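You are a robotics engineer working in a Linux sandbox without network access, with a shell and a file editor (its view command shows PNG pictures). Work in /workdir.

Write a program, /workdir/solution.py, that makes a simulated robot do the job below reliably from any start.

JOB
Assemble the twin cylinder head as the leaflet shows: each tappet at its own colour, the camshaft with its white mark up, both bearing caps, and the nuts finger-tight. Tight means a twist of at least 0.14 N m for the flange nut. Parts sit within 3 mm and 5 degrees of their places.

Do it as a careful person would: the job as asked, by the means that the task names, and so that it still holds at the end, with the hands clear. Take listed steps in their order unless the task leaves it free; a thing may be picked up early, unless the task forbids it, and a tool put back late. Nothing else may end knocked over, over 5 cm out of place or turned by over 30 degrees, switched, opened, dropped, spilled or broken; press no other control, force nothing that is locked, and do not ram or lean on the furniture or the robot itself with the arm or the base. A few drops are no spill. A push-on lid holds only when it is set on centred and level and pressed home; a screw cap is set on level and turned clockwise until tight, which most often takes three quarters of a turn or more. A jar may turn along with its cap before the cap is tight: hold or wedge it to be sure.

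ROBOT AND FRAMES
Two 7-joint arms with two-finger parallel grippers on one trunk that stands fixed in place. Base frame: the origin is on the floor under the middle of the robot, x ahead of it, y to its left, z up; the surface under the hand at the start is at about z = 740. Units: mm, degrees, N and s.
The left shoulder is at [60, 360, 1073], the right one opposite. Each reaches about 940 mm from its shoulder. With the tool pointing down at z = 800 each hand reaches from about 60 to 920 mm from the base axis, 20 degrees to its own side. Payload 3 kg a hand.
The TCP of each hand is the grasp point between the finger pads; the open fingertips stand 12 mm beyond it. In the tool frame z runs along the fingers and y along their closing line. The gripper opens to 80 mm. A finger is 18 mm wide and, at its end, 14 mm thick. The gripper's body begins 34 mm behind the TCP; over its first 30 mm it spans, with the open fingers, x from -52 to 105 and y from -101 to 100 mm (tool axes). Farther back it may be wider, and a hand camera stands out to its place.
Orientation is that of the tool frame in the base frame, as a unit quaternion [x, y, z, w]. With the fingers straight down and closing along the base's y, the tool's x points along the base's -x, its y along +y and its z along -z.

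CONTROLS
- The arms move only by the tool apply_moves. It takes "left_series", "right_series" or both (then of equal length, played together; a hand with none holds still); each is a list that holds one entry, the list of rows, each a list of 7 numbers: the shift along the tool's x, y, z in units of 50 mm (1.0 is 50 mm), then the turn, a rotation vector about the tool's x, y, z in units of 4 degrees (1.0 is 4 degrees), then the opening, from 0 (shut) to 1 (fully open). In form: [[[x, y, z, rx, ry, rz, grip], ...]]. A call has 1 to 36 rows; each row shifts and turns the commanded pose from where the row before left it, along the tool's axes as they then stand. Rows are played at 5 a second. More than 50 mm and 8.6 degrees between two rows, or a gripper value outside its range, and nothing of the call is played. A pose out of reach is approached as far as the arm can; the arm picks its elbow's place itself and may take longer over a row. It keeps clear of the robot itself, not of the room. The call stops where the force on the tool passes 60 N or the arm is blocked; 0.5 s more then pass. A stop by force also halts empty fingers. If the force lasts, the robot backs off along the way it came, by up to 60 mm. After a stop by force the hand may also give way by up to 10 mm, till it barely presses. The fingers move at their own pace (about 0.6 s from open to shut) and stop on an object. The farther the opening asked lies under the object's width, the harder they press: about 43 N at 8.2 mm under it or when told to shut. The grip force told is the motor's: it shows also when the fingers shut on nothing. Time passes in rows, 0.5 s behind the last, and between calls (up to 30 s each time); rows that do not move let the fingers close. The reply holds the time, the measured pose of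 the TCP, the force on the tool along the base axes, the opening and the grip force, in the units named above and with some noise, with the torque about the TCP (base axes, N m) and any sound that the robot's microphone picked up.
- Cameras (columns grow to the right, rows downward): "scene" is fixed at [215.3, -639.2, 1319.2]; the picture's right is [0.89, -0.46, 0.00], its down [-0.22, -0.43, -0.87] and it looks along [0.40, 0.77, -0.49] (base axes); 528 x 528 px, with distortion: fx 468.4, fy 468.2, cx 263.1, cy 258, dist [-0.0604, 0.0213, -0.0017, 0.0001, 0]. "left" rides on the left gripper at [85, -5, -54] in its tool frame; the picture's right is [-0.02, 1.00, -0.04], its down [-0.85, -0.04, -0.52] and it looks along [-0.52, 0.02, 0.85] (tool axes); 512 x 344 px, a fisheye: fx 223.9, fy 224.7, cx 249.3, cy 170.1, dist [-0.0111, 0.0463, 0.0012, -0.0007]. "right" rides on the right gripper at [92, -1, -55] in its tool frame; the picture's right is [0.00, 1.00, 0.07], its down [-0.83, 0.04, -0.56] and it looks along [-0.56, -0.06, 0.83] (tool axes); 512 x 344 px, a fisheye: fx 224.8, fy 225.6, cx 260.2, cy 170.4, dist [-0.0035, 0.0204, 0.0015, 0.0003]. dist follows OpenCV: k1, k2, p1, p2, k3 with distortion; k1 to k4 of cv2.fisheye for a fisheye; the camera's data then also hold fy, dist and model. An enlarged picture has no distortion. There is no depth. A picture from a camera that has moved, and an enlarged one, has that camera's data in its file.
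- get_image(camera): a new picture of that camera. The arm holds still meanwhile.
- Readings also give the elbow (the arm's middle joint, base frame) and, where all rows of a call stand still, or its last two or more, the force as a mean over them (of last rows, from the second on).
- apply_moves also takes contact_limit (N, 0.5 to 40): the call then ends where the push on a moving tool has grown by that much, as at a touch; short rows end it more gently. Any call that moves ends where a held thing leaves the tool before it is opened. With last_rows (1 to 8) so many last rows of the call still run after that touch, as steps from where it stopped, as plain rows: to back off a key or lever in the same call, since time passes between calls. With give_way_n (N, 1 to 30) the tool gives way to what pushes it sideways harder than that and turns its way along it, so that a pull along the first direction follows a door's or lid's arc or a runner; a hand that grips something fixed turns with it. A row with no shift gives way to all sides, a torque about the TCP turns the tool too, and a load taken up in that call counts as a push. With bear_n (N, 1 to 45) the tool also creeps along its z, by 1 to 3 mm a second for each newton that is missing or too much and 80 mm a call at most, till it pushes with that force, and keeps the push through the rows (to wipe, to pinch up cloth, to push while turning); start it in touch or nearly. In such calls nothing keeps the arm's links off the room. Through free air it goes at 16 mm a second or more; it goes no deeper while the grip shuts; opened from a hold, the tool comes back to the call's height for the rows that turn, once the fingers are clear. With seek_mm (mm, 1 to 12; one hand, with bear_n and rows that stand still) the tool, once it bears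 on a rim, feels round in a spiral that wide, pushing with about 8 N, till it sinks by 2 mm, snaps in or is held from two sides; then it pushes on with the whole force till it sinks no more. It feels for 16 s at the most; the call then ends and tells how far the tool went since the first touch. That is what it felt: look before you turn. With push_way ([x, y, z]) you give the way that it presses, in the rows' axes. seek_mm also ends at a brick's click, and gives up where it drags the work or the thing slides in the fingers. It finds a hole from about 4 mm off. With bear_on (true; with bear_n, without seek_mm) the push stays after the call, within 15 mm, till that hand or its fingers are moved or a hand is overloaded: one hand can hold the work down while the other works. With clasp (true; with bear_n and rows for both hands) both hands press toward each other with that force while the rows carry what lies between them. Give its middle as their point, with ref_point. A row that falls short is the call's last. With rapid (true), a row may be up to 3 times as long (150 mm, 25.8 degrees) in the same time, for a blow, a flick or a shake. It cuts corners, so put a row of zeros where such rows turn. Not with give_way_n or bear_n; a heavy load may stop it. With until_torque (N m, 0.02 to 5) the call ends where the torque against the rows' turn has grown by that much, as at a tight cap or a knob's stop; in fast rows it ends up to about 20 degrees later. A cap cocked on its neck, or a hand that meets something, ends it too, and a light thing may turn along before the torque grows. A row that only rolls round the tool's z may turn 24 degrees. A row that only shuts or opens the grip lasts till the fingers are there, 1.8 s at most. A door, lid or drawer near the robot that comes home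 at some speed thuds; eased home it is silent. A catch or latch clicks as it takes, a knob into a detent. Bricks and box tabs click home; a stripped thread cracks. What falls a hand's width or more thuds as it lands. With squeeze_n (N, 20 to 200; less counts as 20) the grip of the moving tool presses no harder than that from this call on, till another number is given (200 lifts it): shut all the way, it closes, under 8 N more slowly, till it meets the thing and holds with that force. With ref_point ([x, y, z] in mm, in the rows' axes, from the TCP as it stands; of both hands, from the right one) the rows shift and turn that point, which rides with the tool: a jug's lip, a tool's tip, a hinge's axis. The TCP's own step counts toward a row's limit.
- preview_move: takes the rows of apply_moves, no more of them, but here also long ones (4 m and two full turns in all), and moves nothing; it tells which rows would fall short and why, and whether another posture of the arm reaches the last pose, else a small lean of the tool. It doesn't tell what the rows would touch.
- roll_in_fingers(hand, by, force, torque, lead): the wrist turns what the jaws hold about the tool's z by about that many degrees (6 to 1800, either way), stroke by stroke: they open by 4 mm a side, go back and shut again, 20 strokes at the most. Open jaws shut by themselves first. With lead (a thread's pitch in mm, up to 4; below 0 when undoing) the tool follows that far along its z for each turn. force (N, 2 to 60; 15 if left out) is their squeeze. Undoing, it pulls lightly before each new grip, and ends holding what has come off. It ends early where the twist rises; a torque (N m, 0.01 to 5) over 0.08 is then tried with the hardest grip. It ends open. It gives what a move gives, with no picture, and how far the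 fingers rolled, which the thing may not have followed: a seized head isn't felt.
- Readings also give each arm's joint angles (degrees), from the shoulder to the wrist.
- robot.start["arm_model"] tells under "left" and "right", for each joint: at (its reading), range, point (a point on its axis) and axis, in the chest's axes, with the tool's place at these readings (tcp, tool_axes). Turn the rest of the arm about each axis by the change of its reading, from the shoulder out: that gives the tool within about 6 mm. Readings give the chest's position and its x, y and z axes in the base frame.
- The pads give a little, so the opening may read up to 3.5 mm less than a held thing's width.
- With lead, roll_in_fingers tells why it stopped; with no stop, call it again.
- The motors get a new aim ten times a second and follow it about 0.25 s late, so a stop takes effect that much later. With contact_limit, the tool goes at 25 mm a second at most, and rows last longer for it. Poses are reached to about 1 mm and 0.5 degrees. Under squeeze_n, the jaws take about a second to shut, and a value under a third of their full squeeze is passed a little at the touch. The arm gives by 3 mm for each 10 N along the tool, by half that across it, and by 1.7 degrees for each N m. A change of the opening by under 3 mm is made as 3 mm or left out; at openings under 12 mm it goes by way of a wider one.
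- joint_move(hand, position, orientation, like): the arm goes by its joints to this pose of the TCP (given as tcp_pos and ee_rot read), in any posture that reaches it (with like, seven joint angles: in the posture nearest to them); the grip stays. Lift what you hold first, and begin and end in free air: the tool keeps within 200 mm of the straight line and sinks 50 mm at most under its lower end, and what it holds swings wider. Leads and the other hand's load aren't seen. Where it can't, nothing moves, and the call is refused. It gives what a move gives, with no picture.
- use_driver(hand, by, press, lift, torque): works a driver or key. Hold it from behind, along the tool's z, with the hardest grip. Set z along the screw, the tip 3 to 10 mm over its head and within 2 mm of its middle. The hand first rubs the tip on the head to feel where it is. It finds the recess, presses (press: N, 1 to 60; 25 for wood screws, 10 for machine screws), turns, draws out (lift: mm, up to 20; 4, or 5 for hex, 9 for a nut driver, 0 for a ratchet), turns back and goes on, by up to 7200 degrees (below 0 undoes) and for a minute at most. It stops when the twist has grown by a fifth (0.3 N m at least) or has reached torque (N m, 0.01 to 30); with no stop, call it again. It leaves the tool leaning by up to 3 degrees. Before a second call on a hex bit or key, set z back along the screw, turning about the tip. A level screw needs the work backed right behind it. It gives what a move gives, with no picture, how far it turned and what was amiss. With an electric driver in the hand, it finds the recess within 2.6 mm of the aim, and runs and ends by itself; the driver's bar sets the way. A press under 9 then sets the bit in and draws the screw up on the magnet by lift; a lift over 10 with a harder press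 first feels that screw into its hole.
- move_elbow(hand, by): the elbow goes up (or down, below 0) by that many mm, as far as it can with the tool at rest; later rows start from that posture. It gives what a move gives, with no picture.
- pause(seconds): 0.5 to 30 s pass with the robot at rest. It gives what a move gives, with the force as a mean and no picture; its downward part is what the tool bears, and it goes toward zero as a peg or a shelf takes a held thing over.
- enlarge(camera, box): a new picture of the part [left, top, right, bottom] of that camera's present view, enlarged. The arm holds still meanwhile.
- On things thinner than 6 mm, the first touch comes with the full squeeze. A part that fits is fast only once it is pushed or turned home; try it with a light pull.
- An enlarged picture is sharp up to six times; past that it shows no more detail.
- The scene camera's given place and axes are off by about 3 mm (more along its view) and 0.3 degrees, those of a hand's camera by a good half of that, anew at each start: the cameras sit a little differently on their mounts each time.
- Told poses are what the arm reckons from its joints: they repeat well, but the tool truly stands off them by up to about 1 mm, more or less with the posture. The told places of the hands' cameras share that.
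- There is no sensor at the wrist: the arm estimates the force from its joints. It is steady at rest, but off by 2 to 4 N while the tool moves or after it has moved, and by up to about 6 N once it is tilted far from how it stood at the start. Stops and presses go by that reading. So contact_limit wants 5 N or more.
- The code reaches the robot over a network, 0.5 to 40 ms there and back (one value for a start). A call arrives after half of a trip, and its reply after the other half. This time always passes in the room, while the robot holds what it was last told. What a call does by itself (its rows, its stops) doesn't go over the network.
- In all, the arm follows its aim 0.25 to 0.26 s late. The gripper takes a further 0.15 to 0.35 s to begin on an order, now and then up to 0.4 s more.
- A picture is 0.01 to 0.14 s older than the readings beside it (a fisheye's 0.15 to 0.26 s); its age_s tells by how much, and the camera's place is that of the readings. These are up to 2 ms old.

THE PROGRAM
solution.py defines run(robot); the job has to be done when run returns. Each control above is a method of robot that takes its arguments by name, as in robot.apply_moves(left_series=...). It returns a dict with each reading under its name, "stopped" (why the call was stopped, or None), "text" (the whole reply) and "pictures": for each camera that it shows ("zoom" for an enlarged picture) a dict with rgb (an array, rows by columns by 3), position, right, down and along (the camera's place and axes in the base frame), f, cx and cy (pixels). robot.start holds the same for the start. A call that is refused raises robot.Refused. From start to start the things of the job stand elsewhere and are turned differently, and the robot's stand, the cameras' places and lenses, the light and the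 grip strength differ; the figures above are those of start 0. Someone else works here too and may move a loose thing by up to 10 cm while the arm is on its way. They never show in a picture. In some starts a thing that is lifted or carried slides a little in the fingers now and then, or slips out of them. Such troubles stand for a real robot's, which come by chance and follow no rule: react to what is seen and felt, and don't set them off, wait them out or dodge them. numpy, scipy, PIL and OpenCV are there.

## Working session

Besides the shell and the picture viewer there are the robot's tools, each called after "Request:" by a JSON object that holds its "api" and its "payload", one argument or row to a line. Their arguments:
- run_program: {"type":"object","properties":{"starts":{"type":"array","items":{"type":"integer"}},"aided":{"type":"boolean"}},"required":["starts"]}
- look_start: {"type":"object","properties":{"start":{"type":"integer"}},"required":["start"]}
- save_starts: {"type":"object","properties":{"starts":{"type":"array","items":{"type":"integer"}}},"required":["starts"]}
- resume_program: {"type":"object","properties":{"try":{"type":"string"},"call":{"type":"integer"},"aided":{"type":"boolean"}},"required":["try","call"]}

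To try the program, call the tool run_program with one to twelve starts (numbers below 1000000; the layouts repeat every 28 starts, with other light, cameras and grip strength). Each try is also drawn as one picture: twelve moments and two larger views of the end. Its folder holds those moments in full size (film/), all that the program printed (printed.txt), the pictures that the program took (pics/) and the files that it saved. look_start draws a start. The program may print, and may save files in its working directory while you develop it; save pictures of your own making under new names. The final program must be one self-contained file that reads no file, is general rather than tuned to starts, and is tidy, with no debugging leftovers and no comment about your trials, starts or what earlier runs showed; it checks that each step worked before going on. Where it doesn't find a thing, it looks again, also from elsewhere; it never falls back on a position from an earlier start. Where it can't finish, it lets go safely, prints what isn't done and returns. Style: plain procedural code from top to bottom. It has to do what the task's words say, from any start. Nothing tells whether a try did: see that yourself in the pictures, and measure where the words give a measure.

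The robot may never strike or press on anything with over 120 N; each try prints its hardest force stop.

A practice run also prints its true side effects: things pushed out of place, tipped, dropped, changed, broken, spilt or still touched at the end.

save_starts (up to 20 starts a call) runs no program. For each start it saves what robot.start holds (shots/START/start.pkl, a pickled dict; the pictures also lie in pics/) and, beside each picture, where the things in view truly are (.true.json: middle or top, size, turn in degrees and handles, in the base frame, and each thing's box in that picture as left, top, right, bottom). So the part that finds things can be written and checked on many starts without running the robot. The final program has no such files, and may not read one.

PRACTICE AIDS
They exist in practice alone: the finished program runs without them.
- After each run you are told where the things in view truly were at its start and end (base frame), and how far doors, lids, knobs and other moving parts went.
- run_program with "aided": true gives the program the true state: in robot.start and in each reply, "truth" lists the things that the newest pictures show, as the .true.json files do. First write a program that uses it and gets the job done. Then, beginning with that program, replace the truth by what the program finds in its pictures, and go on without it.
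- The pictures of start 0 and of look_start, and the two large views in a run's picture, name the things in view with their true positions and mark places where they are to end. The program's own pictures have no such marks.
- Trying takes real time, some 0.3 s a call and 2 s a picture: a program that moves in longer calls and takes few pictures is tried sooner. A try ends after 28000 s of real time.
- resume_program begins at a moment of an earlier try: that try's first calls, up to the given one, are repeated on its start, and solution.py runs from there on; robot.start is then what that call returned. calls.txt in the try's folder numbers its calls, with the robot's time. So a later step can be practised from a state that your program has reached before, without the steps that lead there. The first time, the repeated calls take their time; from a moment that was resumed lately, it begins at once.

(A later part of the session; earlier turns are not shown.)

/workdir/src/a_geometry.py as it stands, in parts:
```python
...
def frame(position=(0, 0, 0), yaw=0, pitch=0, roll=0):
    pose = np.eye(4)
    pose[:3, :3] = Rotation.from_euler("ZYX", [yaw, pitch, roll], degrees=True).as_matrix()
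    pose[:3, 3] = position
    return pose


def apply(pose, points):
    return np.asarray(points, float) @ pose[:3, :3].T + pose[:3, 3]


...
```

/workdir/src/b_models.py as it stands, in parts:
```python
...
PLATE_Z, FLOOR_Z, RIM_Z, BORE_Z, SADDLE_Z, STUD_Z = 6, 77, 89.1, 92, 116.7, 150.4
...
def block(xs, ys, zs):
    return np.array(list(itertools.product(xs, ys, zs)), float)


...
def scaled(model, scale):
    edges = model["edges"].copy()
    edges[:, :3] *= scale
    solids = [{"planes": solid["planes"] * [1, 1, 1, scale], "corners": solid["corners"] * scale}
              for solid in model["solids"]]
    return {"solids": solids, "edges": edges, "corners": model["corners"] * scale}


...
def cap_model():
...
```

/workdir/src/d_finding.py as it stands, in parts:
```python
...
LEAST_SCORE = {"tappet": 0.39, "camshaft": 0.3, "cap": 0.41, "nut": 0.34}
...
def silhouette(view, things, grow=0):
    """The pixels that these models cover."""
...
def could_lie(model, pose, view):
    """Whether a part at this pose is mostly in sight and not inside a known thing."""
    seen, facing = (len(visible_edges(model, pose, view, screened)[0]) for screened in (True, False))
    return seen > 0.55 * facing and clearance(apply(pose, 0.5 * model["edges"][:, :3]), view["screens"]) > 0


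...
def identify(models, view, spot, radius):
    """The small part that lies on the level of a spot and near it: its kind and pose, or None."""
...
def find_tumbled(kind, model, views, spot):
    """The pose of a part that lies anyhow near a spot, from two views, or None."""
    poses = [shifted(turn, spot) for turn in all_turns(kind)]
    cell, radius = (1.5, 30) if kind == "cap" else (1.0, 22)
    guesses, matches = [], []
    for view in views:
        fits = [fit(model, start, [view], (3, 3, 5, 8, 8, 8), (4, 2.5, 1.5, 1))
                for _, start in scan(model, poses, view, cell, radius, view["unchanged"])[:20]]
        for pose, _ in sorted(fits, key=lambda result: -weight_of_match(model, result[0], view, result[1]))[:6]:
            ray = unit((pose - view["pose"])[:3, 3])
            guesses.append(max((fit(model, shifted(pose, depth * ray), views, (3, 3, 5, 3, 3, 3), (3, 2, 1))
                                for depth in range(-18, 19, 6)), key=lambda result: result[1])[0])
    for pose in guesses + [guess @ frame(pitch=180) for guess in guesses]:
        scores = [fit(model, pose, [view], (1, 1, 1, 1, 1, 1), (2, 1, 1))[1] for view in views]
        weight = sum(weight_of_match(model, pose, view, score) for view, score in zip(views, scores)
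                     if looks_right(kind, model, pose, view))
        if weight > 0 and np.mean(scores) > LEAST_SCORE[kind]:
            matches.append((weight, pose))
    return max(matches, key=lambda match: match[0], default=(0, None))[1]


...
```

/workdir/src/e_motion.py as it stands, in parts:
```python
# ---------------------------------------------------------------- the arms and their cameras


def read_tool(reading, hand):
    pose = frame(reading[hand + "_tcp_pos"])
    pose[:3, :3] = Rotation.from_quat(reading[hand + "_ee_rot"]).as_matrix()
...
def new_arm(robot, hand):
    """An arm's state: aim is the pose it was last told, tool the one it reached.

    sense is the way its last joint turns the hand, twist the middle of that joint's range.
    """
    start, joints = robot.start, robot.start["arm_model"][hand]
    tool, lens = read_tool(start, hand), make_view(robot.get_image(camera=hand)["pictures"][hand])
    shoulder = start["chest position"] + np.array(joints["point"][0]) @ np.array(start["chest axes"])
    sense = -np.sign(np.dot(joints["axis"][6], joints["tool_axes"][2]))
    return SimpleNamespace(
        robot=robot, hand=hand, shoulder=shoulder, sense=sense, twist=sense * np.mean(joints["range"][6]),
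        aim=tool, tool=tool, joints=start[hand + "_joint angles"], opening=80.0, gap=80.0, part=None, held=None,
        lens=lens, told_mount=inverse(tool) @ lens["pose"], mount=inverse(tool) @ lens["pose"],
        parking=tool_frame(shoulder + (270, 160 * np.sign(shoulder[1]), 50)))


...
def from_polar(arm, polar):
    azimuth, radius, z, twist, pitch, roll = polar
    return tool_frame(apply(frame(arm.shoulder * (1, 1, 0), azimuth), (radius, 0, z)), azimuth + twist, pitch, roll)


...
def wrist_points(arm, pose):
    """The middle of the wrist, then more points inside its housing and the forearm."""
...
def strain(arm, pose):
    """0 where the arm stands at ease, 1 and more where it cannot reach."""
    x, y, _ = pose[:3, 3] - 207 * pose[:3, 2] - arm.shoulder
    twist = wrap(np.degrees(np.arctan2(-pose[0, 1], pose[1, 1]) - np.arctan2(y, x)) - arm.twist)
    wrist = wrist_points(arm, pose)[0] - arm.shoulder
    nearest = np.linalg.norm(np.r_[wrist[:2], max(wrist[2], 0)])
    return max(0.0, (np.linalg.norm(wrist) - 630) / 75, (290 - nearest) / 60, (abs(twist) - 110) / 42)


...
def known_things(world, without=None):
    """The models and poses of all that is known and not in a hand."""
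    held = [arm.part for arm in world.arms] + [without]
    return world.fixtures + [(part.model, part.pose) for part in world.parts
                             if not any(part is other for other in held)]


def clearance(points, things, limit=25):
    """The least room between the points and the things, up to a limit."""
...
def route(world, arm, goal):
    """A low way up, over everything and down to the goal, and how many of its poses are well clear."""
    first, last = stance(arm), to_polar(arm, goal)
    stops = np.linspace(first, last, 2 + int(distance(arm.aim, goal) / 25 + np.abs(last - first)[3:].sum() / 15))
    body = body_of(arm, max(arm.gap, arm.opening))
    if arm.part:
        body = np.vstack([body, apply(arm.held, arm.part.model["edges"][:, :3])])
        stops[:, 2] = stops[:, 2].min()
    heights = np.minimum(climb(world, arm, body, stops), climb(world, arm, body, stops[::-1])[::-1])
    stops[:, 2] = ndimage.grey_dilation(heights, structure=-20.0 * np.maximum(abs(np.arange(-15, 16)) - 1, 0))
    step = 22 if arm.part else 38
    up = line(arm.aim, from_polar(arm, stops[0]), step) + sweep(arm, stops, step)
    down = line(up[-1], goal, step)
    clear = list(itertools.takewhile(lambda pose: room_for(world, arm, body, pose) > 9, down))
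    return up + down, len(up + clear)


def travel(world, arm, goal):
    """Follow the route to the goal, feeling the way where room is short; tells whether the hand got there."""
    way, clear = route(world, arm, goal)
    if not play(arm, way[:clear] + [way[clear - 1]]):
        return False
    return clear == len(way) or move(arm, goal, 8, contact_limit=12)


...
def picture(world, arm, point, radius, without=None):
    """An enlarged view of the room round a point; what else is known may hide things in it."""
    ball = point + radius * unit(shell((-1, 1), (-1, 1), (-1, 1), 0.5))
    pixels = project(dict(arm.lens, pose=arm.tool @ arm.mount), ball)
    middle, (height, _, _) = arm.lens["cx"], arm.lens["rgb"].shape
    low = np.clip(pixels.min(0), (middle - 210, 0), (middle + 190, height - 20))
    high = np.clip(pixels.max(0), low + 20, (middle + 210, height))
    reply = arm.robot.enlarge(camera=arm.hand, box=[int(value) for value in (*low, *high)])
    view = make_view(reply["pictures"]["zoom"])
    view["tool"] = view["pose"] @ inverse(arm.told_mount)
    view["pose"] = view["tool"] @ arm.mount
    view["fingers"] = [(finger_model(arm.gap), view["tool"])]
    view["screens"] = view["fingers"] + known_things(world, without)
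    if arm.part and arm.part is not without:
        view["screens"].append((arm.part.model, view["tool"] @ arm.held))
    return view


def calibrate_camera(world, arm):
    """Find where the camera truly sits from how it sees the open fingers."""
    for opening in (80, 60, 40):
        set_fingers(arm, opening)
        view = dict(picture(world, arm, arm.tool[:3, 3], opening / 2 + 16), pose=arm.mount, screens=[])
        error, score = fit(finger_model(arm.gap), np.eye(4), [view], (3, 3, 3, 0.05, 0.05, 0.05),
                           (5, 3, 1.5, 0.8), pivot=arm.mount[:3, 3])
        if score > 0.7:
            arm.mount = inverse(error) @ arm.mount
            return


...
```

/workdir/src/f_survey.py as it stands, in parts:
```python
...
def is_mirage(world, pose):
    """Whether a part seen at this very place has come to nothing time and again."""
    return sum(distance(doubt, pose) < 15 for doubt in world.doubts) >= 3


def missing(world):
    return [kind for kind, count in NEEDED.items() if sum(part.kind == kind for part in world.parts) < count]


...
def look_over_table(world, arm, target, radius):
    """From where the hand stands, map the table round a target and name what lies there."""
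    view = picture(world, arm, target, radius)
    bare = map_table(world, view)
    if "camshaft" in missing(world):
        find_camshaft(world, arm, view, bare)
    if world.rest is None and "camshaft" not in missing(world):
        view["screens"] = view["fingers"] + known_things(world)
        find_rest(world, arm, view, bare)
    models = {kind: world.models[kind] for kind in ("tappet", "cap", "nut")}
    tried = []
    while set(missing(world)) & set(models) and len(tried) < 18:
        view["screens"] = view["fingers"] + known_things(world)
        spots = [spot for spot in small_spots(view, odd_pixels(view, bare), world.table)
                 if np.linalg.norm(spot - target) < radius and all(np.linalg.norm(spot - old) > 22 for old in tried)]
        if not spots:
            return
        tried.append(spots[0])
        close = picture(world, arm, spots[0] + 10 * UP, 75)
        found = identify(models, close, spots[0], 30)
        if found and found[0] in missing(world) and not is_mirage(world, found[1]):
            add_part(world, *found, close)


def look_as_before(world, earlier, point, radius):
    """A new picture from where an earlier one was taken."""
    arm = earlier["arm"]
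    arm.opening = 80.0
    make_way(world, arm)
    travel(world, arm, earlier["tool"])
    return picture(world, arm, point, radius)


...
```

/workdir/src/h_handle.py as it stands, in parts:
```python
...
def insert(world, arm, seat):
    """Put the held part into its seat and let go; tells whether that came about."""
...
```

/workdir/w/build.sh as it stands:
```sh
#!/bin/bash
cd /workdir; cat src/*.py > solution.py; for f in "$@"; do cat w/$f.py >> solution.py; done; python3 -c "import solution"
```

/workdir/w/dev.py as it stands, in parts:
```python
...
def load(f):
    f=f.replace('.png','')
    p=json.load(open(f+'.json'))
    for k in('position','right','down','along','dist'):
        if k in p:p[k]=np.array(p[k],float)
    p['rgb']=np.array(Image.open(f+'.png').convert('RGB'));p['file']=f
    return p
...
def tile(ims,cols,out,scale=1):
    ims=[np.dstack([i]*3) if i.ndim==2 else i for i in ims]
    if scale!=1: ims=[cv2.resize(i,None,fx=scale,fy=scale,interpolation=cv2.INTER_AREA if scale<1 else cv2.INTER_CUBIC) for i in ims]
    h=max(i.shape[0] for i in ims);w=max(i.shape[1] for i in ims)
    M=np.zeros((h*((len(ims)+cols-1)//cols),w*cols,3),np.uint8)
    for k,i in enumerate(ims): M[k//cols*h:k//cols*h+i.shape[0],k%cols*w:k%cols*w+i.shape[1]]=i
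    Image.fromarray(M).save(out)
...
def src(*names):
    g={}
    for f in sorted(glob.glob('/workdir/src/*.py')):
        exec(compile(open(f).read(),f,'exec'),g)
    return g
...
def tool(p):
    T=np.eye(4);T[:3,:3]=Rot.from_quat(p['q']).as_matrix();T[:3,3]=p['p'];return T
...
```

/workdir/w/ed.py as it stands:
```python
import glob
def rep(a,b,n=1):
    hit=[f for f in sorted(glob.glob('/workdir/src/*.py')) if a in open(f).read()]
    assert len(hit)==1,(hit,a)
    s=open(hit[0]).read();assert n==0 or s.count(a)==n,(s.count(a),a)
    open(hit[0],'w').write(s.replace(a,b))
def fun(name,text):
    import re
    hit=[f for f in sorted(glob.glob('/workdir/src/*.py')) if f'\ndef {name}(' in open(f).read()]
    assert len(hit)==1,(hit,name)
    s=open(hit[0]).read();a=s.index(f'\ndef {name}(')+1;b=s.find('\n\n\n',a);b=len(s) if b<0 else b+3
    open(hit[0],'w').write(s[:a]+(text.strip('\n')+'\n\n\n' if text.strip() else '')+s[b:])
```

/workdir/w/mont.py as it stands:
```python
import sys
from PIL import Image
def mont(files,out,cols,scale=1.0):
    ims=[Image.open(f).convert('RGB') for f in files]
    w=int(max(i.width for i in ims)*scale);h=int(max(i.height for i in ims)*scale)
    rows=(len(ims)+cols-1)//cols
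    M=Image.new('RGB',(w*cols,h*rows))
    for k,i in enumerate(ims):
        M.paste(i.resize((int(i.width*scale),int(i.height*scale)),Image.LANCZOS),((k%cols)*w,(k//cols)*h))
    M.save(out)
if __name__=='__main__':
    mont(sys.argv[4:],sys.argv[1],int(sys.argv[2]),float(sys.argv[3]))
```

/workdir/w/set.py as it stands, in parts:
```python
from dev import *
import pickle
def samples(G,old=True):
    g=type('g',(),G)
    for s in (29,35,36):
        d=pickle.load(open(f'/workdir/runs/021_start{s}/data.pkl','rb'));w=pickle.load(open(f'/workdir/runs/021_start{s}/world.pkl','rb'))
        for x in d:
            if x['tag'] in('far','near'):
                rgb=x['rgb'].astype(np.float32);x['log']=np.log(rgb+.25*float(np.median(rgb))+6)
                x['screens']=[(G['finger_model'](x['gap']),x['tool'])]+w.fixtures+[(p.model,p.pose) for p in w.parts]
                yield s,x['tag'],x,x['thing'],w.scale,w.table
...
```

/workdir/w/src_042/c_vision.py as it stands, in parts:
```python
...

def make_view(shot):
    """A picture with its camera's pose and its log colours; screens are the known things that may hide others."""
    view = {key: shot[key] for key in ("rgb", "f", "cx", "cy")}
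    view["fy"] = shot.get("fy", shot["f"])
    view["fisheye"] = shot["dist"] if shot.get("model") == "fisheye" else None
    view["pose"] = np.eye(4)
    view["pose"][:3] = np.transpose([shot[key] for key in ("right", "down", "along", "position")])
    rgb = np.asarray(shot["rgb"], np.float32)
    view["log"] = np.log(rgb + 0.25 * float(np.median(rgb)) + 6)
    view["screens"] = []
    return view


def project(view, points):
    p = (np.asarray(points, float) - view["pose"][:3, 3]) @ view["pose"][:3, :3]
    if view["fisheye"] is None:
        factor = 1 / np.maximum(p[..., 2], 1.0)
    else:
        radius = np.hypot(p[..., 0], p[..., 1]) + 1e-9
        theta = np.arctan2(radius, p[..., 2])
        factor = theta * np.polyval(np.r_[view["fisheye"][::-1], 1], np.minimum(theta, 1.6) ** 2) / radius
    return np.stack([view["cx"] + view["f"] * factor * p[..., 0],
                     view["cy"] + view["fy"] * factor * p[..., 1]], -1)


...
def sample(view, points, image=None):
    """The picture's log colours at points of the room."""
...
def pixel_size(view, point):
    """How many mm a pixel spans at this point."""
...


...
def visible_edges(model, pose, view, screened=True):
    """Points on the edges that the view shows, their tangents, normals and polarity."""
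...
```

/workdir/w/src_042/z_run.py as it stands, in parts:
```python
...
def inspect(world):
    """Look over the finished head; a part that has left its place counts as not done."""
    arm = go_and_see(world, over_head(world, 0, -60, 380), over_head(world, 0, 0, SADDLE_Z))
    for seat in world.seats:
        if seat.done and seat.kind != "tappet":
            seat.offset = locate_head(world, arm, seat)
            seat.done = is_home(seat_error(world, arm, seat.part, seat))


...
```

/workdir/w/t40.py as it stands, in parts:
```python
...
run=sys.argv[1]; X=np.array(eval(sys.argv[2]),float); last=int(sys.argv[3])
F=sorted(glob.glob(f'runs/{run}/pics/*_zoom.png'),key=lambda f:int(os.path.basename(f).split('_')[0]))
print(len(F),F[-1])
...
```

```bash
cd /workdir && awk '/inspect/{f=1} f' runs/046_start52/debug.txt | grep -v "head off" | cut -c1-170 | head -24; echo; awk '$1>=208 && $1<=250' runs/046_start44/debug.txt | cut -c1-230 | head -50
```

```text
 609  1466  inspect 
 609  1466    go_and_see  [ 701.12   25.36 1112.33] [760.26  15.25 849.03]
 611  1472      travel  right P([ 741.1  -37.3 1044. ] y-60.0 t168.0) -> True 
 611  1472    <go_and_see -> right 
 612  1472      go_and_see  [ 759.82   15.9  1105.26] [759.82  15.9  845.26]
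 613  1472          preview: right hand would fall short: row 6, 7, 8, 9, 10, 11, 12, 13, 14, 15, 16, 17, 18, 19, 20, 21, 22 (row 6: the arm is stretched; short by 2.0 mm
 614  1472          preview: right hand would fall short: row 8, 9, 10, 11 (row 8: the arm is stretched; short by 3.0 mm and 10.0 degrees; another posture of the arm reac
 615  1472          preview: right hand would fall short: row 9, 10, 11 (row 9: the arm is stretched; short by 2.0 mm and 14.0 degrees; another posture of the arm reaches
 616  1479        travel  right P([ 330.  -520.2 1123.1] y-0.0 t180.0) -> True 
 618  1487        travel  left P([ 714.5  -28.4 1016.1] y-140.0 t156.0) -> True 
 618  1487      <go_and_see -> left 
 619  1487      fit_camshaft  P([759.8  15.9 845.3] y-99.6 t0.0)  -> (P([761.4  16.6 844.9] y-99.2 t0.1),0.50) [1.9s]
 619  1487        refit camshaft 0.50 (([1.44,0.69,-0.13]),([-0.02,0.05,-0.05]))
 619  1487    seat_error  right {camshaft P([760.3  16.9 845.6] y-99.9 t0.2) True None} seat -> (-0.13,0.15) [2.6s]
 621  1487        refit cap 0.47 (([0.13,-0.1,0.51]),([0.1,0.6,0.81]))
 621  1487    seat_error  right {cap P([775.2 105.2 856.1] y80.9 t1.2) True None} seat -> (2.51,0.60) 
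 623  1487        refit cap 0.48 (([-0.05,0.05,-1.83]),([-0.26,1.53,-0.15]))
 623  1487    seat_error  right {cap P([745.3 -72.7 855.2] y79.9 t0.8) True None} seat -> (0.17,1.55) 
 625  1487        refit nut 0.41 (([0.13,-0.11,0.32]),([-0.02,0.37,-0.36]))
 625  1487    seat_error  right {nut P([801.3 100.2 869.2] y-174.9 t1.2) True None} seat -> (2.32,0.37) 
 627  1487        refit nut 0.50 (([0.03,-0.03,-2.63]),([-0.36,-0.44,-0.13]))
 627  1487    seat_error  right {nut P([748.9 109.3 869.6] y50.2 t0.3) True None} seat -> (-0.63,0.57) 
 629  1487        refit nut 0.49 (([0.01,-0.02,0.83]),([-0.33,0.29,0.38]))
 629  1487    seat_error  right {nut P([771.4 -77.3 870.9] y20.0 t0.5) True None} seat -> (2.83,0.44) 

 209   416    <insert -> True 
 209   416    sits_well  right {cap P([775.6   3.9 871.2] y75.9 t0.1) False None} seat
 210   416          refit cap 0.60 (([-0.02,-0.06,-2.5]),([0.17,-0.09,0.32]))
 210   416      seat_error  right {cap P([775.6   3.9 871.2] y75.9 t0.1) False None} seat -> (-0.50,0.19) 
 210   416    <sits_well -> True 
 210   416  <install -> None [2.8s]
 210   416  install  seat[ 732.3 -170.6  857.4]
 210   416    pick  ({cap P([618.3  -7.6 747.6] y165.7 t89.9) False None}) seat
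 211   416      plan_grip  ({cap P([618.3  -7.6 747.6] y165.7 t89.9) False None}) seat -> right P([622.2  -8.6 755.5] y-14.3 t180.0) w76.3 c43.8 [6.0s]
 212   426      travel  right P([622.2  -8.7 815.5] y-14.3 t180.0) -> True 
 213   426        identify   [618.29  -7.65 738.13] 10 -> None 
 213   426          refit cap 0.00 None
 213   426        forget  {cap P([618.3  -7.6 747.6] y165.7 t89.9) False None} doubtful=True -> None 
 213   426      look_again  right {cap P([618.3  -7.6 747.6] y165.7 t89.9) False None} -> False 
 213   426    <pick -> None [6.8s]
 213   426    survey 
 213   426      go_and_see  [ 618.29   -7.65 1158.14] [618.29  -7.65 738.14]
 215   430        travel  right P([ 660.5  -45.5 1080.3] y-40.0 t156.0) -> True 
 215   430      <go_and_see -> right 
 217   430      identify   [632.81  38.34 738.14] 30 -> None [1.3s]
 218   430      identify   [ 589.63 -131.56  738.14] 30 -> None [1.3s]
 219   430      identify   [603.37 -64.59 738.14] 30 -> None [1.4s]
 220   430      identify   [615.45 -18.79 738.14] 30 -> None [1.3s]
 221   430      identify   [ 519.93 -114.81  738.14] 30 -> None [1.6s]
 222   430      identify   [ 540.6  -209.87  738.14] 30 -> None [1.6s]
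 222   430      go_and_see  [ 628.17  -51.66 1158.14] [628.17 -51.66 738.14]
 224   441        travel  right P([ 654.9 -101.7 1080.3] y-60.0 t156.0) -> True 
 224   441      <go_and_see -> right 
 226   441      identify   [633.8   38.13 738.14] 30 -> None [1.4s]
 227   441      identify   [ 589.67 -133.16  738.14] 30 -> None [1.2s]
 228   441      identify   [601.86 -77.22 738.14] 30 -> None [1.3s]
 229   441      identify   [ 521.5  -115.12  738.14] 30 -> None [1.4s]
 230   441      identify   [612.14 -33.56 738.14] 30 -> None [1.3s]
 231   441      identify   [ 707.4  -233.45  738.14] 30 -> None [1.4s]
 232   441      identify   [ 541.88 -211.63  738.14] 30 -> None [1.5s]
 232   441      search_head 
 233   456            ! short right [  6.67 -94.92  -7.54] 125.2 [22.7, 57.6, 18.1, 25.2, -12.4, 121.9, 6.9] []
 233   456        travel  right P([ 645.7   77.3 1093.4] y180.0 t156.3) -> False 
 235   459        travel  right P([ 721.3 -200.  1113. ] y0.3 t179.9) -> True 
 237   465        travel  right P([ 735.6 -171.6 1095.2] y139.8 t168.0) -> True 
 239   469        travel  right P([ 793.6    1.8 1080.7] y-160.0 t156.0) -> True 
 241   474        travel  right P([ 793.6    1.8 1080.7] y-160.0 t156.0) -> True 
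 243   476        travel  right P([ 645.7   77.3 1093.4] y180.0 t156.3) -> True 
 245   489        travel  right P([ 793.6    1.8 1080.7] y-160.0 t156.0) -> True 
 247   492        travel  right P([ 645.7   77.3 1093.4] y180.0 t156.3) -> True 
 248   492      <search_head -> None [24.3s]
 248   492    <survey -> None [43.9s]
 248   492    pick  ({cap P([681.9 -77.9 745.9] y165.2 t88.8) False None}) seat
 248   492        forget  {cap P([681.9 -77.9 745.9] y165.2 t88.8) False None} doubtful=True -> None 
 248   492      plan_grip  ({cap P([681.9 -77.9 745.9] y165.2 t88.8) False None}) seat -> None [3.5s]
```

```bash
cd /workdir && grep -n "identify.*-> (cap\|  pick  ({cap\|short\|<survey\|<search" runs/046_start44/debug.txt | cut -c1-150 | head -50; n=$(grep "identify.*-> (cap" runs/046_start44/debug.txt | head -2 | awk '{printf "runs/046_start44/o%04d.jpg ",$1}'); rm -f w/m.png; python3 w/mont.py w/m.png 4 0.6 $n runs/046_start44/o0246.jpg runs/046_start44/o0248.jpg
```

```text
24:  30    44        preview: right hand would fall short: row 12, 13, 14, 15, 16, 17, 18, 19, 20, 21, 22, 23, 24, 25, 26 (row 12: the arm is stretche
25:  31    44        preview: right hand would fall short: row 10, 11, 12, 13, 14, 15, 16, 17, 18 (row 10: the arm is stretched; short by 1.0 mm and 4
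35:  41    52    identify   [632.69  21.56 738.14] 30 -> (cap,P([618.3  -7.6 747.6] y165.7 t89.9)) [1.7s]
57:  63   106    identify   [ 727.61 -289.98  738.14] 30 -> (cap,P([ 725.1 -263.8  746.4] y143.1 t0.3)) [2.6s]
58:  64   106    identify   [ 807.52 -384.62  738.14] 30 -> (cap,P([ 801.8 -360.4  746.2] y148.1 t0.2)) [2.3s]
59:  65   106    identify   [ 826.63 -352.    738.14] 30 -> (cap,P([ 801.8 -360.5  746. ] y148.1 t0.2)) [2.4s]
63:  68   106  <survey -> None [47.6s]
185: 147   309    <survey -> None [1.9s]
249: 193   384    pick  ({cap P([618.3  -7.6 747.6] y165.7 t89.9) False None},{cap P([ 725.1 -263.8  746.4] y143.1 t0.3) False None}) seat
252: 196   393        identify   [ 725.06 -263.83  737.87] 10 -> (cap,P([ 725.7 -265.5  745.7] y143.0 t0.5)) 
277: 210   416    pick  ({cap P([618.3  -7.6 747.6] y165.7 t89.9) False None}) seat
306: 233   456            ! short right [  6.67 -94.92  -7.54] 125.2 [22.7, 57.6, 18.1, 25.2, -12.4, 121.9, 6.9] []
315: 248   492      <search_head -> None [24.3s]
316: 248   492    <survey -> None [43.9s]
317: 248   492    pick  ({cap P([681.9 -77.9 745.9] y165.2 t88.8) False None}) seat
323: 249   492          preview: right hand would fall short: row 12, 13, 14, 15, 16, 17, 18, 19, 20, 21, 22, 23 (row 12: the arm is stretched; short 
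324: 250   492          preview: right hand would fall short: row 12, 13, 14, 15, 16, 17, 18, 19 (row 12: the arm is stretched; short by 5.0 mm and 6.
345: 272   542            ! short right [  5.5  -92.12  -7.99] 121.1 [26.9, 59.0, 6.3, 21.7, -5.1, 123.0, 0.8] []
352: 283   563      <search_head -> None [15.4s]
353: 283   563    <survey -> None [35.9s]
354: 283   563    pick  ({cap P([681.6 -78.4 746. ] y165.3 t88.7) False None}) seat
360: 284   563          preview: right hand would fall short: row 12, 13, 14, 15, 16, 17, 18, 19, 20, 21, 22, 23, 24 (row 12: the arm is stretched; sh
361: 285   563          preview: right hand would fall short: row 12, 13, 14, 15, 16, 17, 18, 19 (row 12: the arm is stretched; short by 6.0 mm and 7.
384: 309   617            ! short right [  6.81 -95.56  -7.74] 125.6 [27.4, 59.0, 1.1, 21.5, 0.5, 123.1, 4.3] []
391: 322   651      <search_head -> None [13.8s]
392: 322   651    <survey -> None [35.7s]
393: 322   651    pick  ({cap P([692.8 -41.1 765.6] y-14.0 t105.4) False None}) seat
399: 323   651          preview: right hand would fall short: row 11, 12, 13, 14, 15, 16, 17, 18, 19, 20, 21, 22, 23, 24 (row 11: the arm is stretched
421: 346   705            ! short right [  6.05 -95.19  -8.52] 125.2 [27.0, 55.3, 2.0, 28.4, 0.0, 120.3, 4.1] []
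432: 367   766      <search_head -> None [31.7s]
433: 367   766    <survey -> None [51.2s]
434: 367   766    pick  ({cap P([683.1 -72.1 760.6] y165.5 t88.6) False None}) seat
440: 368   766          preview: right hand would fall short: row 12, 13, 14, 15, 16, 17, 18, 19, 20, 21, 22, 23, 24 (row 12: the arm is stretched; sh
441: 369   766          preview: right hand would fall short: row 12, 13, 14, 15, 16, 17, 18, 19, 20 (row 12: the arm is stretched; short by 6.0 mm an
463: 392   820            ! short right [  6.36 -94.95  -7.76] 125.0 [27.6, 56.7, 0.5, 25.7, 0.9, 121.4, 3.7] []
472: 409   867      <search_head -> None [23.1s]
473: 409   867    <survey -> None [44.4s]
474: 409   867    pick  ({cap P([683.3 -69.8 775.3] y164.8 t89.3) False None}) seat
480: 410   867          preview: right hand would fall short: row 11, 12, 13, 14, 15, 16, 17, 18, 19, 20, 21, 22, 23, 24 (row 11: the arm is stretched
481: 411   867          preview: right hand would fall short: row 12, 13, 14, 15, 16, 17, 18, 19, 20, 21 (row 12: the arm is stretched; short by 6.0 m
502: 433   918            ! short right [  6.32 -94.6   -7.71] 125.4 [27.5, 55.4, 0.3, 28.2, 1.5, 120.3, 3.8] []
513: 454   978      <search_head -> None [31.7s]
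514: 454   978    <survey -> None [51.8s]
515: 454   978    pick  ({cap P([691.6 -36.7 768.9] y-8.6 t90.6) False None}) seat
538: 472  1024          preview: left hand would fall short: row 10, 11, 12, 13, 14, 15, 16, 17, 18, 19 (row 10: the arm is stretched; short by 4.0 mm
555: 494  1088      <search_head -> None 
559: 498  1090      identify   [ 830.8  -347.59  738.14] 30 -> (cap,P([ 803.9 -360.9  746.7] y147.9 t0.7)) [1.8s]
560: 498  1090    <survey -> None [24.9s]
561: 498  1090    pick  ({cap P([ 803.9 -360.9  746.7] y147.9 t0.7) False None}) seat
564: 501  1099        identify   [ 803.86 -360.91  737.88] 10 -> (cap,P([ 802.7 -362.4  745.7] y148.1 t0.4)) 
```

View /workdir/w/m.png

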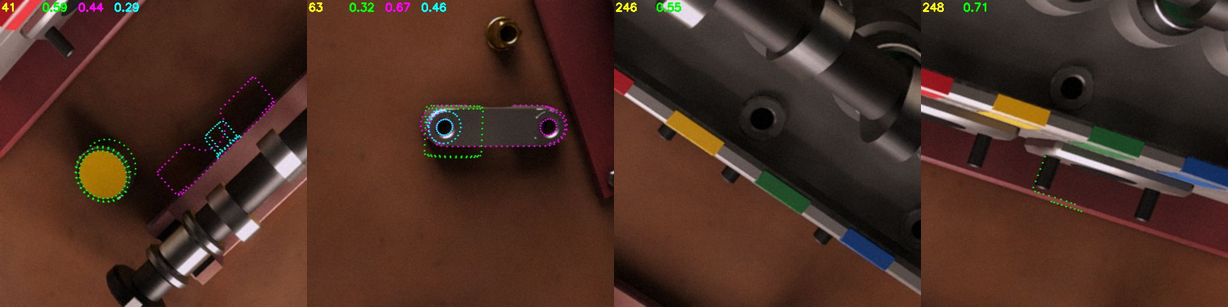

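```bash
cd /workdir && cat > w/t46.py <<'EOF'
from set import *
import os,re
G=src(); globals().update(G)
R=[]
for r in sorted(glob.glob('runs/0[234]*/debug.txt')):
    r=os.path.dirname(r)
    F=sorted(glob.glob(r+'/pics/*_zoom.png'),key=lambda f:int(os.path.basename(f).split('_')[0])); O=sorted(glob.glob(r+'/o*.jpg'))
    if len(F)!=len(O): continue
    M={int(os.path.basename(o)[1:5]):f for o,f in zip(O,F)}
    for l in open(r+'/debug.txt'):
        m=re.match(r'\s*(\d+).*identify.*-> \(cap,P\(\[(.*?)\] y(\S+) t([\d.]+)',l)
        if not m or int(m[1]) not in M: continue
        v=make_view(load(M[int(m[1])])); P=frame([float(x) for x in m[2].split()],float(m[3]),float(m[4]))
        rgb=v['rgb'][silhouette(v,[(scaled(cap_model(),.7),P)])].astype(float)
        if len(rgb)<10: continue
        c=np.median(rgb,0)+4; u=project(v,P[:3,3]); q=50/pixel_size(v,P[:3,3])
        im=cv2.warpAffine(v['rgb'],np.array([[q/60,0,u[0]-q],[0,q/60,u[1]-q]]),(120,120),flags=cv2.INTER_AREA|cv2.WARP_INVERSE_MAP)
        s=1-c.min()/c.max(); cv2.putText(im,'%.2f t%d'%(s,float(m[4])),(2,12),0,.4,(0,255,255)); cv2.putText(im,r[5:].replace('start',''),(2,116),0,.35,(0,255,255)); R.append((s,im))
R.sort(key=lambda x:-x[0]); print(len(R),np.percentile([s for s,_ in R],[50,75,90,95,98]))
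tile([i for _,i in R[:48]],12,'w/m.png')
EOF
rm -f w/m.png; python3 w/t46.py
```

```text
605 [0.16 0.22 0.27 0.35 0.45]
```

View /workdir/w/m.png

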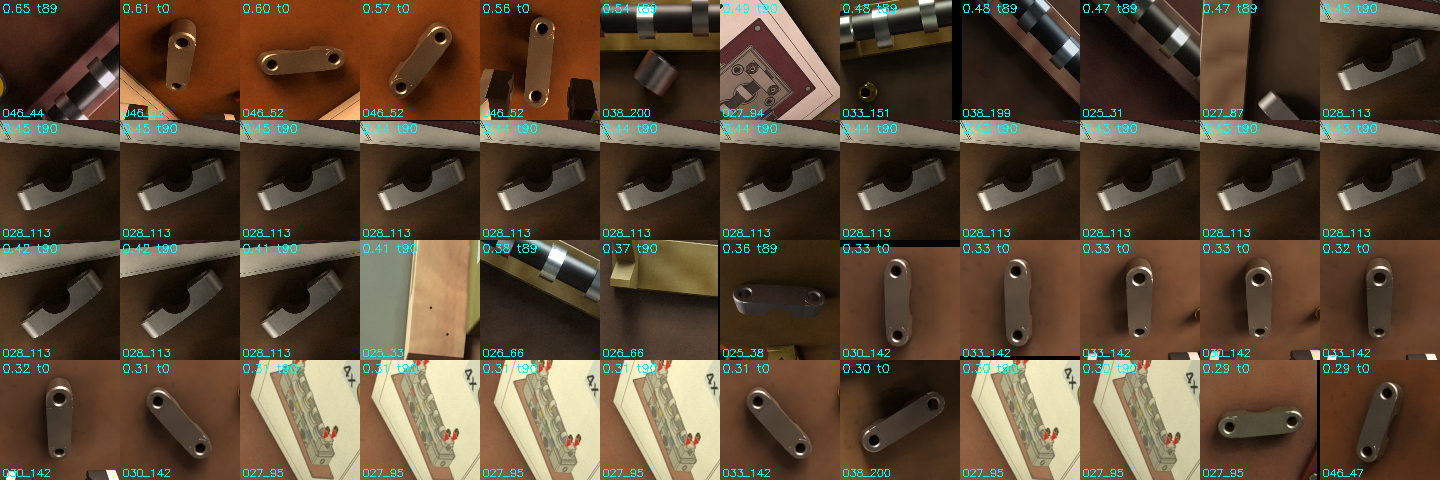

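```bash
cd /workdir && cat > w/t47.py <<'EOF'
from set import *
import os,re
G=src(); globals().update(G)
R=[];ims=[];done=set()
ch=lambda c:np.log((c[[0,2]]+2)/(c[1]+2))
for r in sorted(glob.glob('runs/0[234]*/world.pkl'))[::-1]:
    r=os.path.dirname(r); st=r.split('start')[1]
    F=sorted(glob.glob(r+'/pics/*_zoom.png'),key=lambda f:int(os.path.basename(f).split('_')[0])); O=sorted(glob.glob(r+'/o*.jpg'))
    if len(F)!=len(O) or st in done: continue
    M={int(os.path.basename(o)[1:5]):f for o,f in zip(O,F)}; C=[]; L=open(r+'/debug.txt').read().split('\n')
    for i,l in enumerate(L):
        m=re.match(r'\s*(\d+).*identify.* 10 -> \(cap,P\(\[(.*?)\] y(\S+) t([\d.]+)',l)
        if not m or int(m[1]) not in M or float(m[4])>5 or 'right' not in L[i+2]: continue
        v=make_view(load(M[int(m[1])])); P=frame([float(x) for x in m[2].split()],float(m[3]),float(m[4]))
        C.append(np.median(v['rgb'][silhouette(v,[(scaled(cap_model(),.7),P)])],0))
    if not C: continue
    w=pickle.load(open(r+'/world.pkl','rb'))
    if not hasattr(w,'bare_head') or 'rgb' not in w.bare_head[0]: continue
    done.add(st)
    im=load(F[1])['rgb']; px=im.reshape(-1,3).astype(float); px=px[px.max(1)<250]; wht=np.median(px[px.min(1)>np.percentile(px.min(1),95)],0)
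    pts=apply(w.head,w.scale*block(range(-70,71,10),(-33,-27,27,33),(FLOOR_Z,)))
    hd=np.median(np.vstack([sample(v,pts,v['rgb']) for v in w.bare_head]),0)
    R.append(np.r_[int(st),ch(np.mean(C,0)),ch(wht),ch(hd),w.bare_head[0]['arm'].hand=='right']); ims.append((R[-1][1]-R[-1][2],cv2.resize(im,(300,120))))
R=np.array(R); print(len(R)); print(R[np.argsort(R[:,2]-R[:,1])][[0,1,2,3,4,5,-3,-2,-1]])
print('cap',R[:,1:3].mean(0),R[:,1:3].std(0),'cap-finger',(R[:,1:3]-R[:,3:5]).mean(0),(R[:,1:3]-R[:,3:5]).std(0))
for k in (0,1): q=R[R[:,7]==k]; print('cap-head',k,(q[:,1:3]-q[:,5:7]).mean(0),(q[:,1:3]-q[:,5:7]).std(0))
ims.sort(key=lambda x:-x[0]); tile([i for _,i in ims[:4]+ims[-4:]],4,'w/m.png')
EOF
rm -f w/m.png; python3 w/t47.py
```

```text
71
[[ 52.     0.4   -0.51   0.3   -0.38   0.02  -0.35   0.  ]
 [142.     0.19  -0.22   0.12  -0.08   0.18  -0.22   1.  ]
 [ 86.     0.17  -0.17   0.09  -0.07   0.18  -0.18   1.  ]
 [ 57.     0.17  -0.16   0.12  -0.07   0.11  -0.16   0.  ]
 [174.     0.13  -0.2    0.05  -0.08   0.12  -0.22   1.  ]
 [201.     0.14  -0.18   0.02  -0.01   0.1   -0.2    1.  ]
 [170.    -0.04  -0.01  -0.05   0.05  -0.03   0.01   1.  ]
 [145.    -0.04   0.    -0.06   0.07  -0.06   0.     1.  ]
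 [206.    -0.11   0.03  -0.1    0.    -0.07  -0.07   0.  ]]
cap [ 0.07 -0.11] [0.08 0.08] cap-finger [ 0.05 -0.09] [0.03 0.03]
cap-head 0 [0.02 0.02] [0.07 0.05]
cap-head 1 [0.01 0.01] [0.02 0.02]
```

View /workdir/w/m.png

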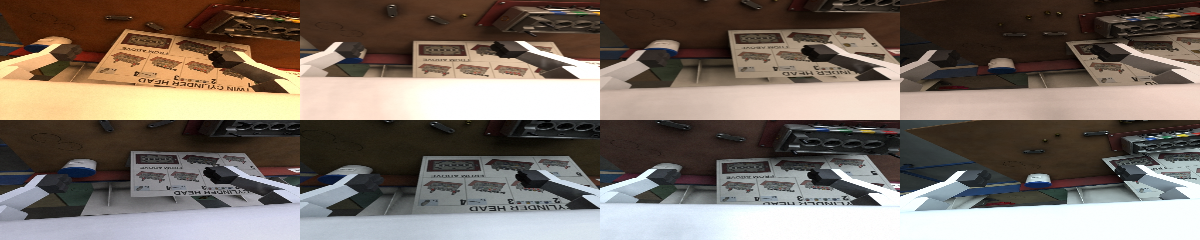

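```bash
cd /workdir && python3 - <<'EOF'
import sys; sys.path.insert(0,'w')
from ed import *
rep('''def make_view(shot):
    """A picture with its camera's pose and its log colours; screens are the known things that may hide others."""
    view = {key: shot[key] for key in ("rgb", "f", "cx", "cy")}
''','''def make_view(shot, gains=1.0):
    """A picture with its camera's pose and its log colours; screens are the known things that may hide others."""
    view = {key: shot[key] for key in ("f", "cx", "cy")}
''')
rep('''    rgb = np.asarray(shot["rgb"], np.float32)
''','''    rgb = np.minimum(np.multiply(shot["rgb"], gains), 255).astype(np.float32)
    view["rgb"] = rgb.astype(np.uint8)
''')
rep('''def project(view, points):''','''def white_balance(rgb):
    """The gains that take the colour cast off the palest pixels that are not burnt out."""
    pixels = rgb[rgb.max(2) < 250]
    white = np.median(pixels[pixels.min(1) >= np.percentile(pixels.min(1), 95)], 0) + 2
    return white[1] / white


def project(view, points):''')
rep('''        lens=lens, told_mount=''','''        lens=lens, gains=1.0, told_mount=''')
rep('''make_view(reply["pictures"]["zoom"])''','''make_view(reply["pictures"]["zoom"], arm.gains)''')
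rep('''    """Find where the camera truly sits from how it sees the open fingers."""
''','''    """Find the camera's colour cast and where it truly sits from how it sees the white hand."""
    arm.gains = white_balance(picture(world, arm, arm.tool[:3, 3], 56)["rgb"])
''')
rep('''        if weight > 0 and np.mean(scores) > LEAST_SCORE[kind]:
''','''        if weight > 0 and np.mean(scores) > LEAST_SCORE[kind] and any(could_lie(model, pose, view) for view in views):
''')
rep('''        if found and found[0] in missing(world) and not is_mirage(world, found[1]):''','''        if found and not is_mirage(world, found[1]):''')
rep('''    travel(world, arm, earlier["tool"])
''','''    if not travel(world, arm, earlier["tool"]):
        travel(world, arm, earlier["tool"])
''')
rep('''        stops[:, 2] = stops[:, 2].min()
''','''        stops[:, 2] = stops[:, 2].min()
    for stop in stops[1:-1]:
        stop[1] -= max(0, np.linalg.norm(wrist_points(arm, from_polar(arm, stop))[0] - arm.shoulder) - REACH)
''')
rep('''(np.linalg.norm(wrist) - 630) / 75''','''1 + (np.linalg.norm(wrist) - REACH) / 75''')
rep('''the arms and their cameras

''','''the arms and their cameras

REACH = 705  # from the shoulder to the wrist, with the elbow still a little bent

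''')
rep('''    for seat in world.seats:
        if seat.done and seat.kind != "tappet":''','''    for seat in reversed(world.seats):
        if seat.done and seat.kind != "tappet":''')
EOF
w/build.sh debug; awk 'length>120' src/*.py; cat > w/t48.py <<'EOF'
from t27 import *
for f in sorted(glob.glob('w/p_*.pkl')):
    s,t,P=pickle.load(open(f,'rb'));w=pickle.load(open(f'runs/027_start{s}/world.pkl','rb'));kind=t['name'].split()[-1];m=w.models[kind]
    V=[dict(v,screens=v['fingers']+known_things(w),rgb=np.zeros((512,512,3))) for v in w.bare_head]
    print(f[4:-4],kind[:3],*['%.1f'%(len(visible_edges(m,P,v)[0])/len(visible_edges(m,P,v,False)[0])) for v in V],'%.0f'%clearance(apply(P,.5*m['edges'][:,:3]),V[0]['screens']),end=' | ')
EOF
python3 w/t48.py; awk '$1>=58 && $1<=68' runs/046_start48/debug.txt | cut -c1-170;  awk '$1>=193 && $1<=208' runs/046_start48/debug.txt | grep -v "pick  \|plan_grip" | cut -c1-170
```

```text
84_0 nut 0.9 0.9 0.8 0.9 1 | 84_1 nut 0.9 0.9 0.8 0.9 3 | 84_2 nut 0.9 1.0 0.9 0.0 3 | 85_0 tap 1.0 1.0 1.0 1.0 8 | 85_1 tap 1.0 1.0 1.0 1.0 7 | 86_1 nut 0.0 1.0 1.0 0.0 5 | 87_0 nut 0.0 0.9 0.9 0.0 1 | 87_1 nut 0.0 1.0 1.0 0.0 3 | 87_2 nut 1.0 1.0 1.0 0.0 3 | 88_1 tap 1.0 1.0 1.0 1.0 6 | 88_2 tap 1.0 1.0 1.0 1.0 8 | 89_0 nut 1.0 1.0 1.0 1.0 3 | 89_1 nut 0.9 0.9 0.2 0.2 1 | 90_1 nut 0.8 0.8 0.9 0.8 2 | 91_0 nut 0.0 0.8 0.8 0.0 2 | 91_1 nut 0.6 0.5 0.8 0.8 2 | 92_0 tap 1.0 1.0 0.9 1.0 6 | 92_1 tap 1.0 1.0 1.0 1.0 7 | 92_3 tap 1.0 1.0 1.0 1.0 7 | 93_0 cap 0.0 1.0 1.0 0.0 6 | 93_1 nut 0.7 0.9 0.9 0.9 1 | 93_3 nut 1.0 0.9 0.9 0.0 2 | 94_0 tap 1.0 1.0 1.0 1.0 7 | 94_1 tap 1.0 1.0 1.0 1.0 7 | 94_2 tap 1.0 1.0 1.0 1.0 6 | 95_0 nut 0.9 0.9 0.9 0.9 2 | 95_1 nut 0.0 1.0 1.0 0.0 9 | 95_3 nut 0.3 0.3 1.0 0.0 13 |   58   104        identify   [485.25 466.96 737.27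] 10 -> (tappet,P([483.5 466.5 749.6] y0.5 t0.0)) 
  58   104          refit tappet 0.73 (([0.21,-0.,-0.27]),([-0.02,-0.06,-0.05]))
  58   104      look_again  left {tappet P([485.3 467.  751.3] y-0.5 t0.3) False red} -> True 
  59   104      plan_grip  ({tappet P([483.7 466.5 749.3] y0.5 t0.1) False red}) seat -> left P([483.7 466.5 762.4] y0.5 t180.0) w42.0 c-1.4 
  60   106      travel  left P([483.7 466.5 822.4] y0.5 t180.0) -> True 
  62   112        shut 0.0 25.6
  62   112      measure_held  left -> False 
  64   117    <pick -> None [1.6s]
  64   117    pick  ({tappet P([483.7 466.5 749.3] y0.5 t0.1) False red}) seat
  65   117      plan_grip  ({tappet P([483.7 466.5 749.3] y0.5 t0.1) False red}) seat -> left P([483.7 466.5 762.4] y-29.5 t180.0) w41.9 c-1.0 
  66   119      travel  left P([483.7 466.5 822.4] y-29.5 t180.0) -> True 
  67   119        identify   [483.71 466.47 735.39] 10 -> None 
  67   119          refit tappet 0.00 None
  67   119        forget  {tappet P([483.7 466.5 749.3] y0.5 t0.1) False red} doubtful=True -> None 
  67   119      look_again  left {tappet P([483.7 466.5 749.3] y0.5 t0.1) False red} -> False 
  67   119    <pick -> None 
  67   119    survey 
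  67   119      go_and_see  [ 483.71  466.47 1157.21] [483.71 466.47 737.21]
 194   335      travel  right P([ 877.8 -162.5  815.3] y45.7 t150.0) -> True 
 196   341        shut 21.4 35.5
 197   341          refit cap 0.00 None
 197   341      measure_held  right -> False 
 199   346    <pick -> None [1.8s]
 201   348      travel  right P([ 877.8 -162.5  815.3] y45.7 t150.0) -> True 
 202   348        identify   [ 880.92 -159.61  733.84] 10 -> (cap,P([ 889.3 -150.   743.5] y138.0 t0.1)) 
 202   348          refit cap 0.67 (([-0.31,-0.28,0.21]),([0.02,0.2,-0.05]))
 202   348      look_again  right {cap P([ 880.9 -159.6  743.6] y10.7 t0.2) False None} -> True 
 203   348          preview: right hand would fall short: row 6, 7, 8, 9, 10, 11, 12 (row 6: the arm is stretched; short by 2.0 mm and 13.0 degrees; another posture of th
 204   348          preview: right hand would fall short: row 10, 11, 12, 13, 14, 15, 16 (row 10: the arm is stretched; short by 1.0 mm and 5.0 degrees; another posture o
 206   351      travel  right P([ 867.6 -174.1  815.3] y47.9 t156.0) -> True 
 208   356        shut 21.0 34.9
```

```bash
cd /workdir && python3 - <<'EOF'
import sys; sys.path.insert(0,'w')
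from ed import *
rep('''view["screens"]) > 0
''','''view["screens"]) > -1.5
''')
EOF
w/build.sh debug quick x4
```

```text
(no output)
```

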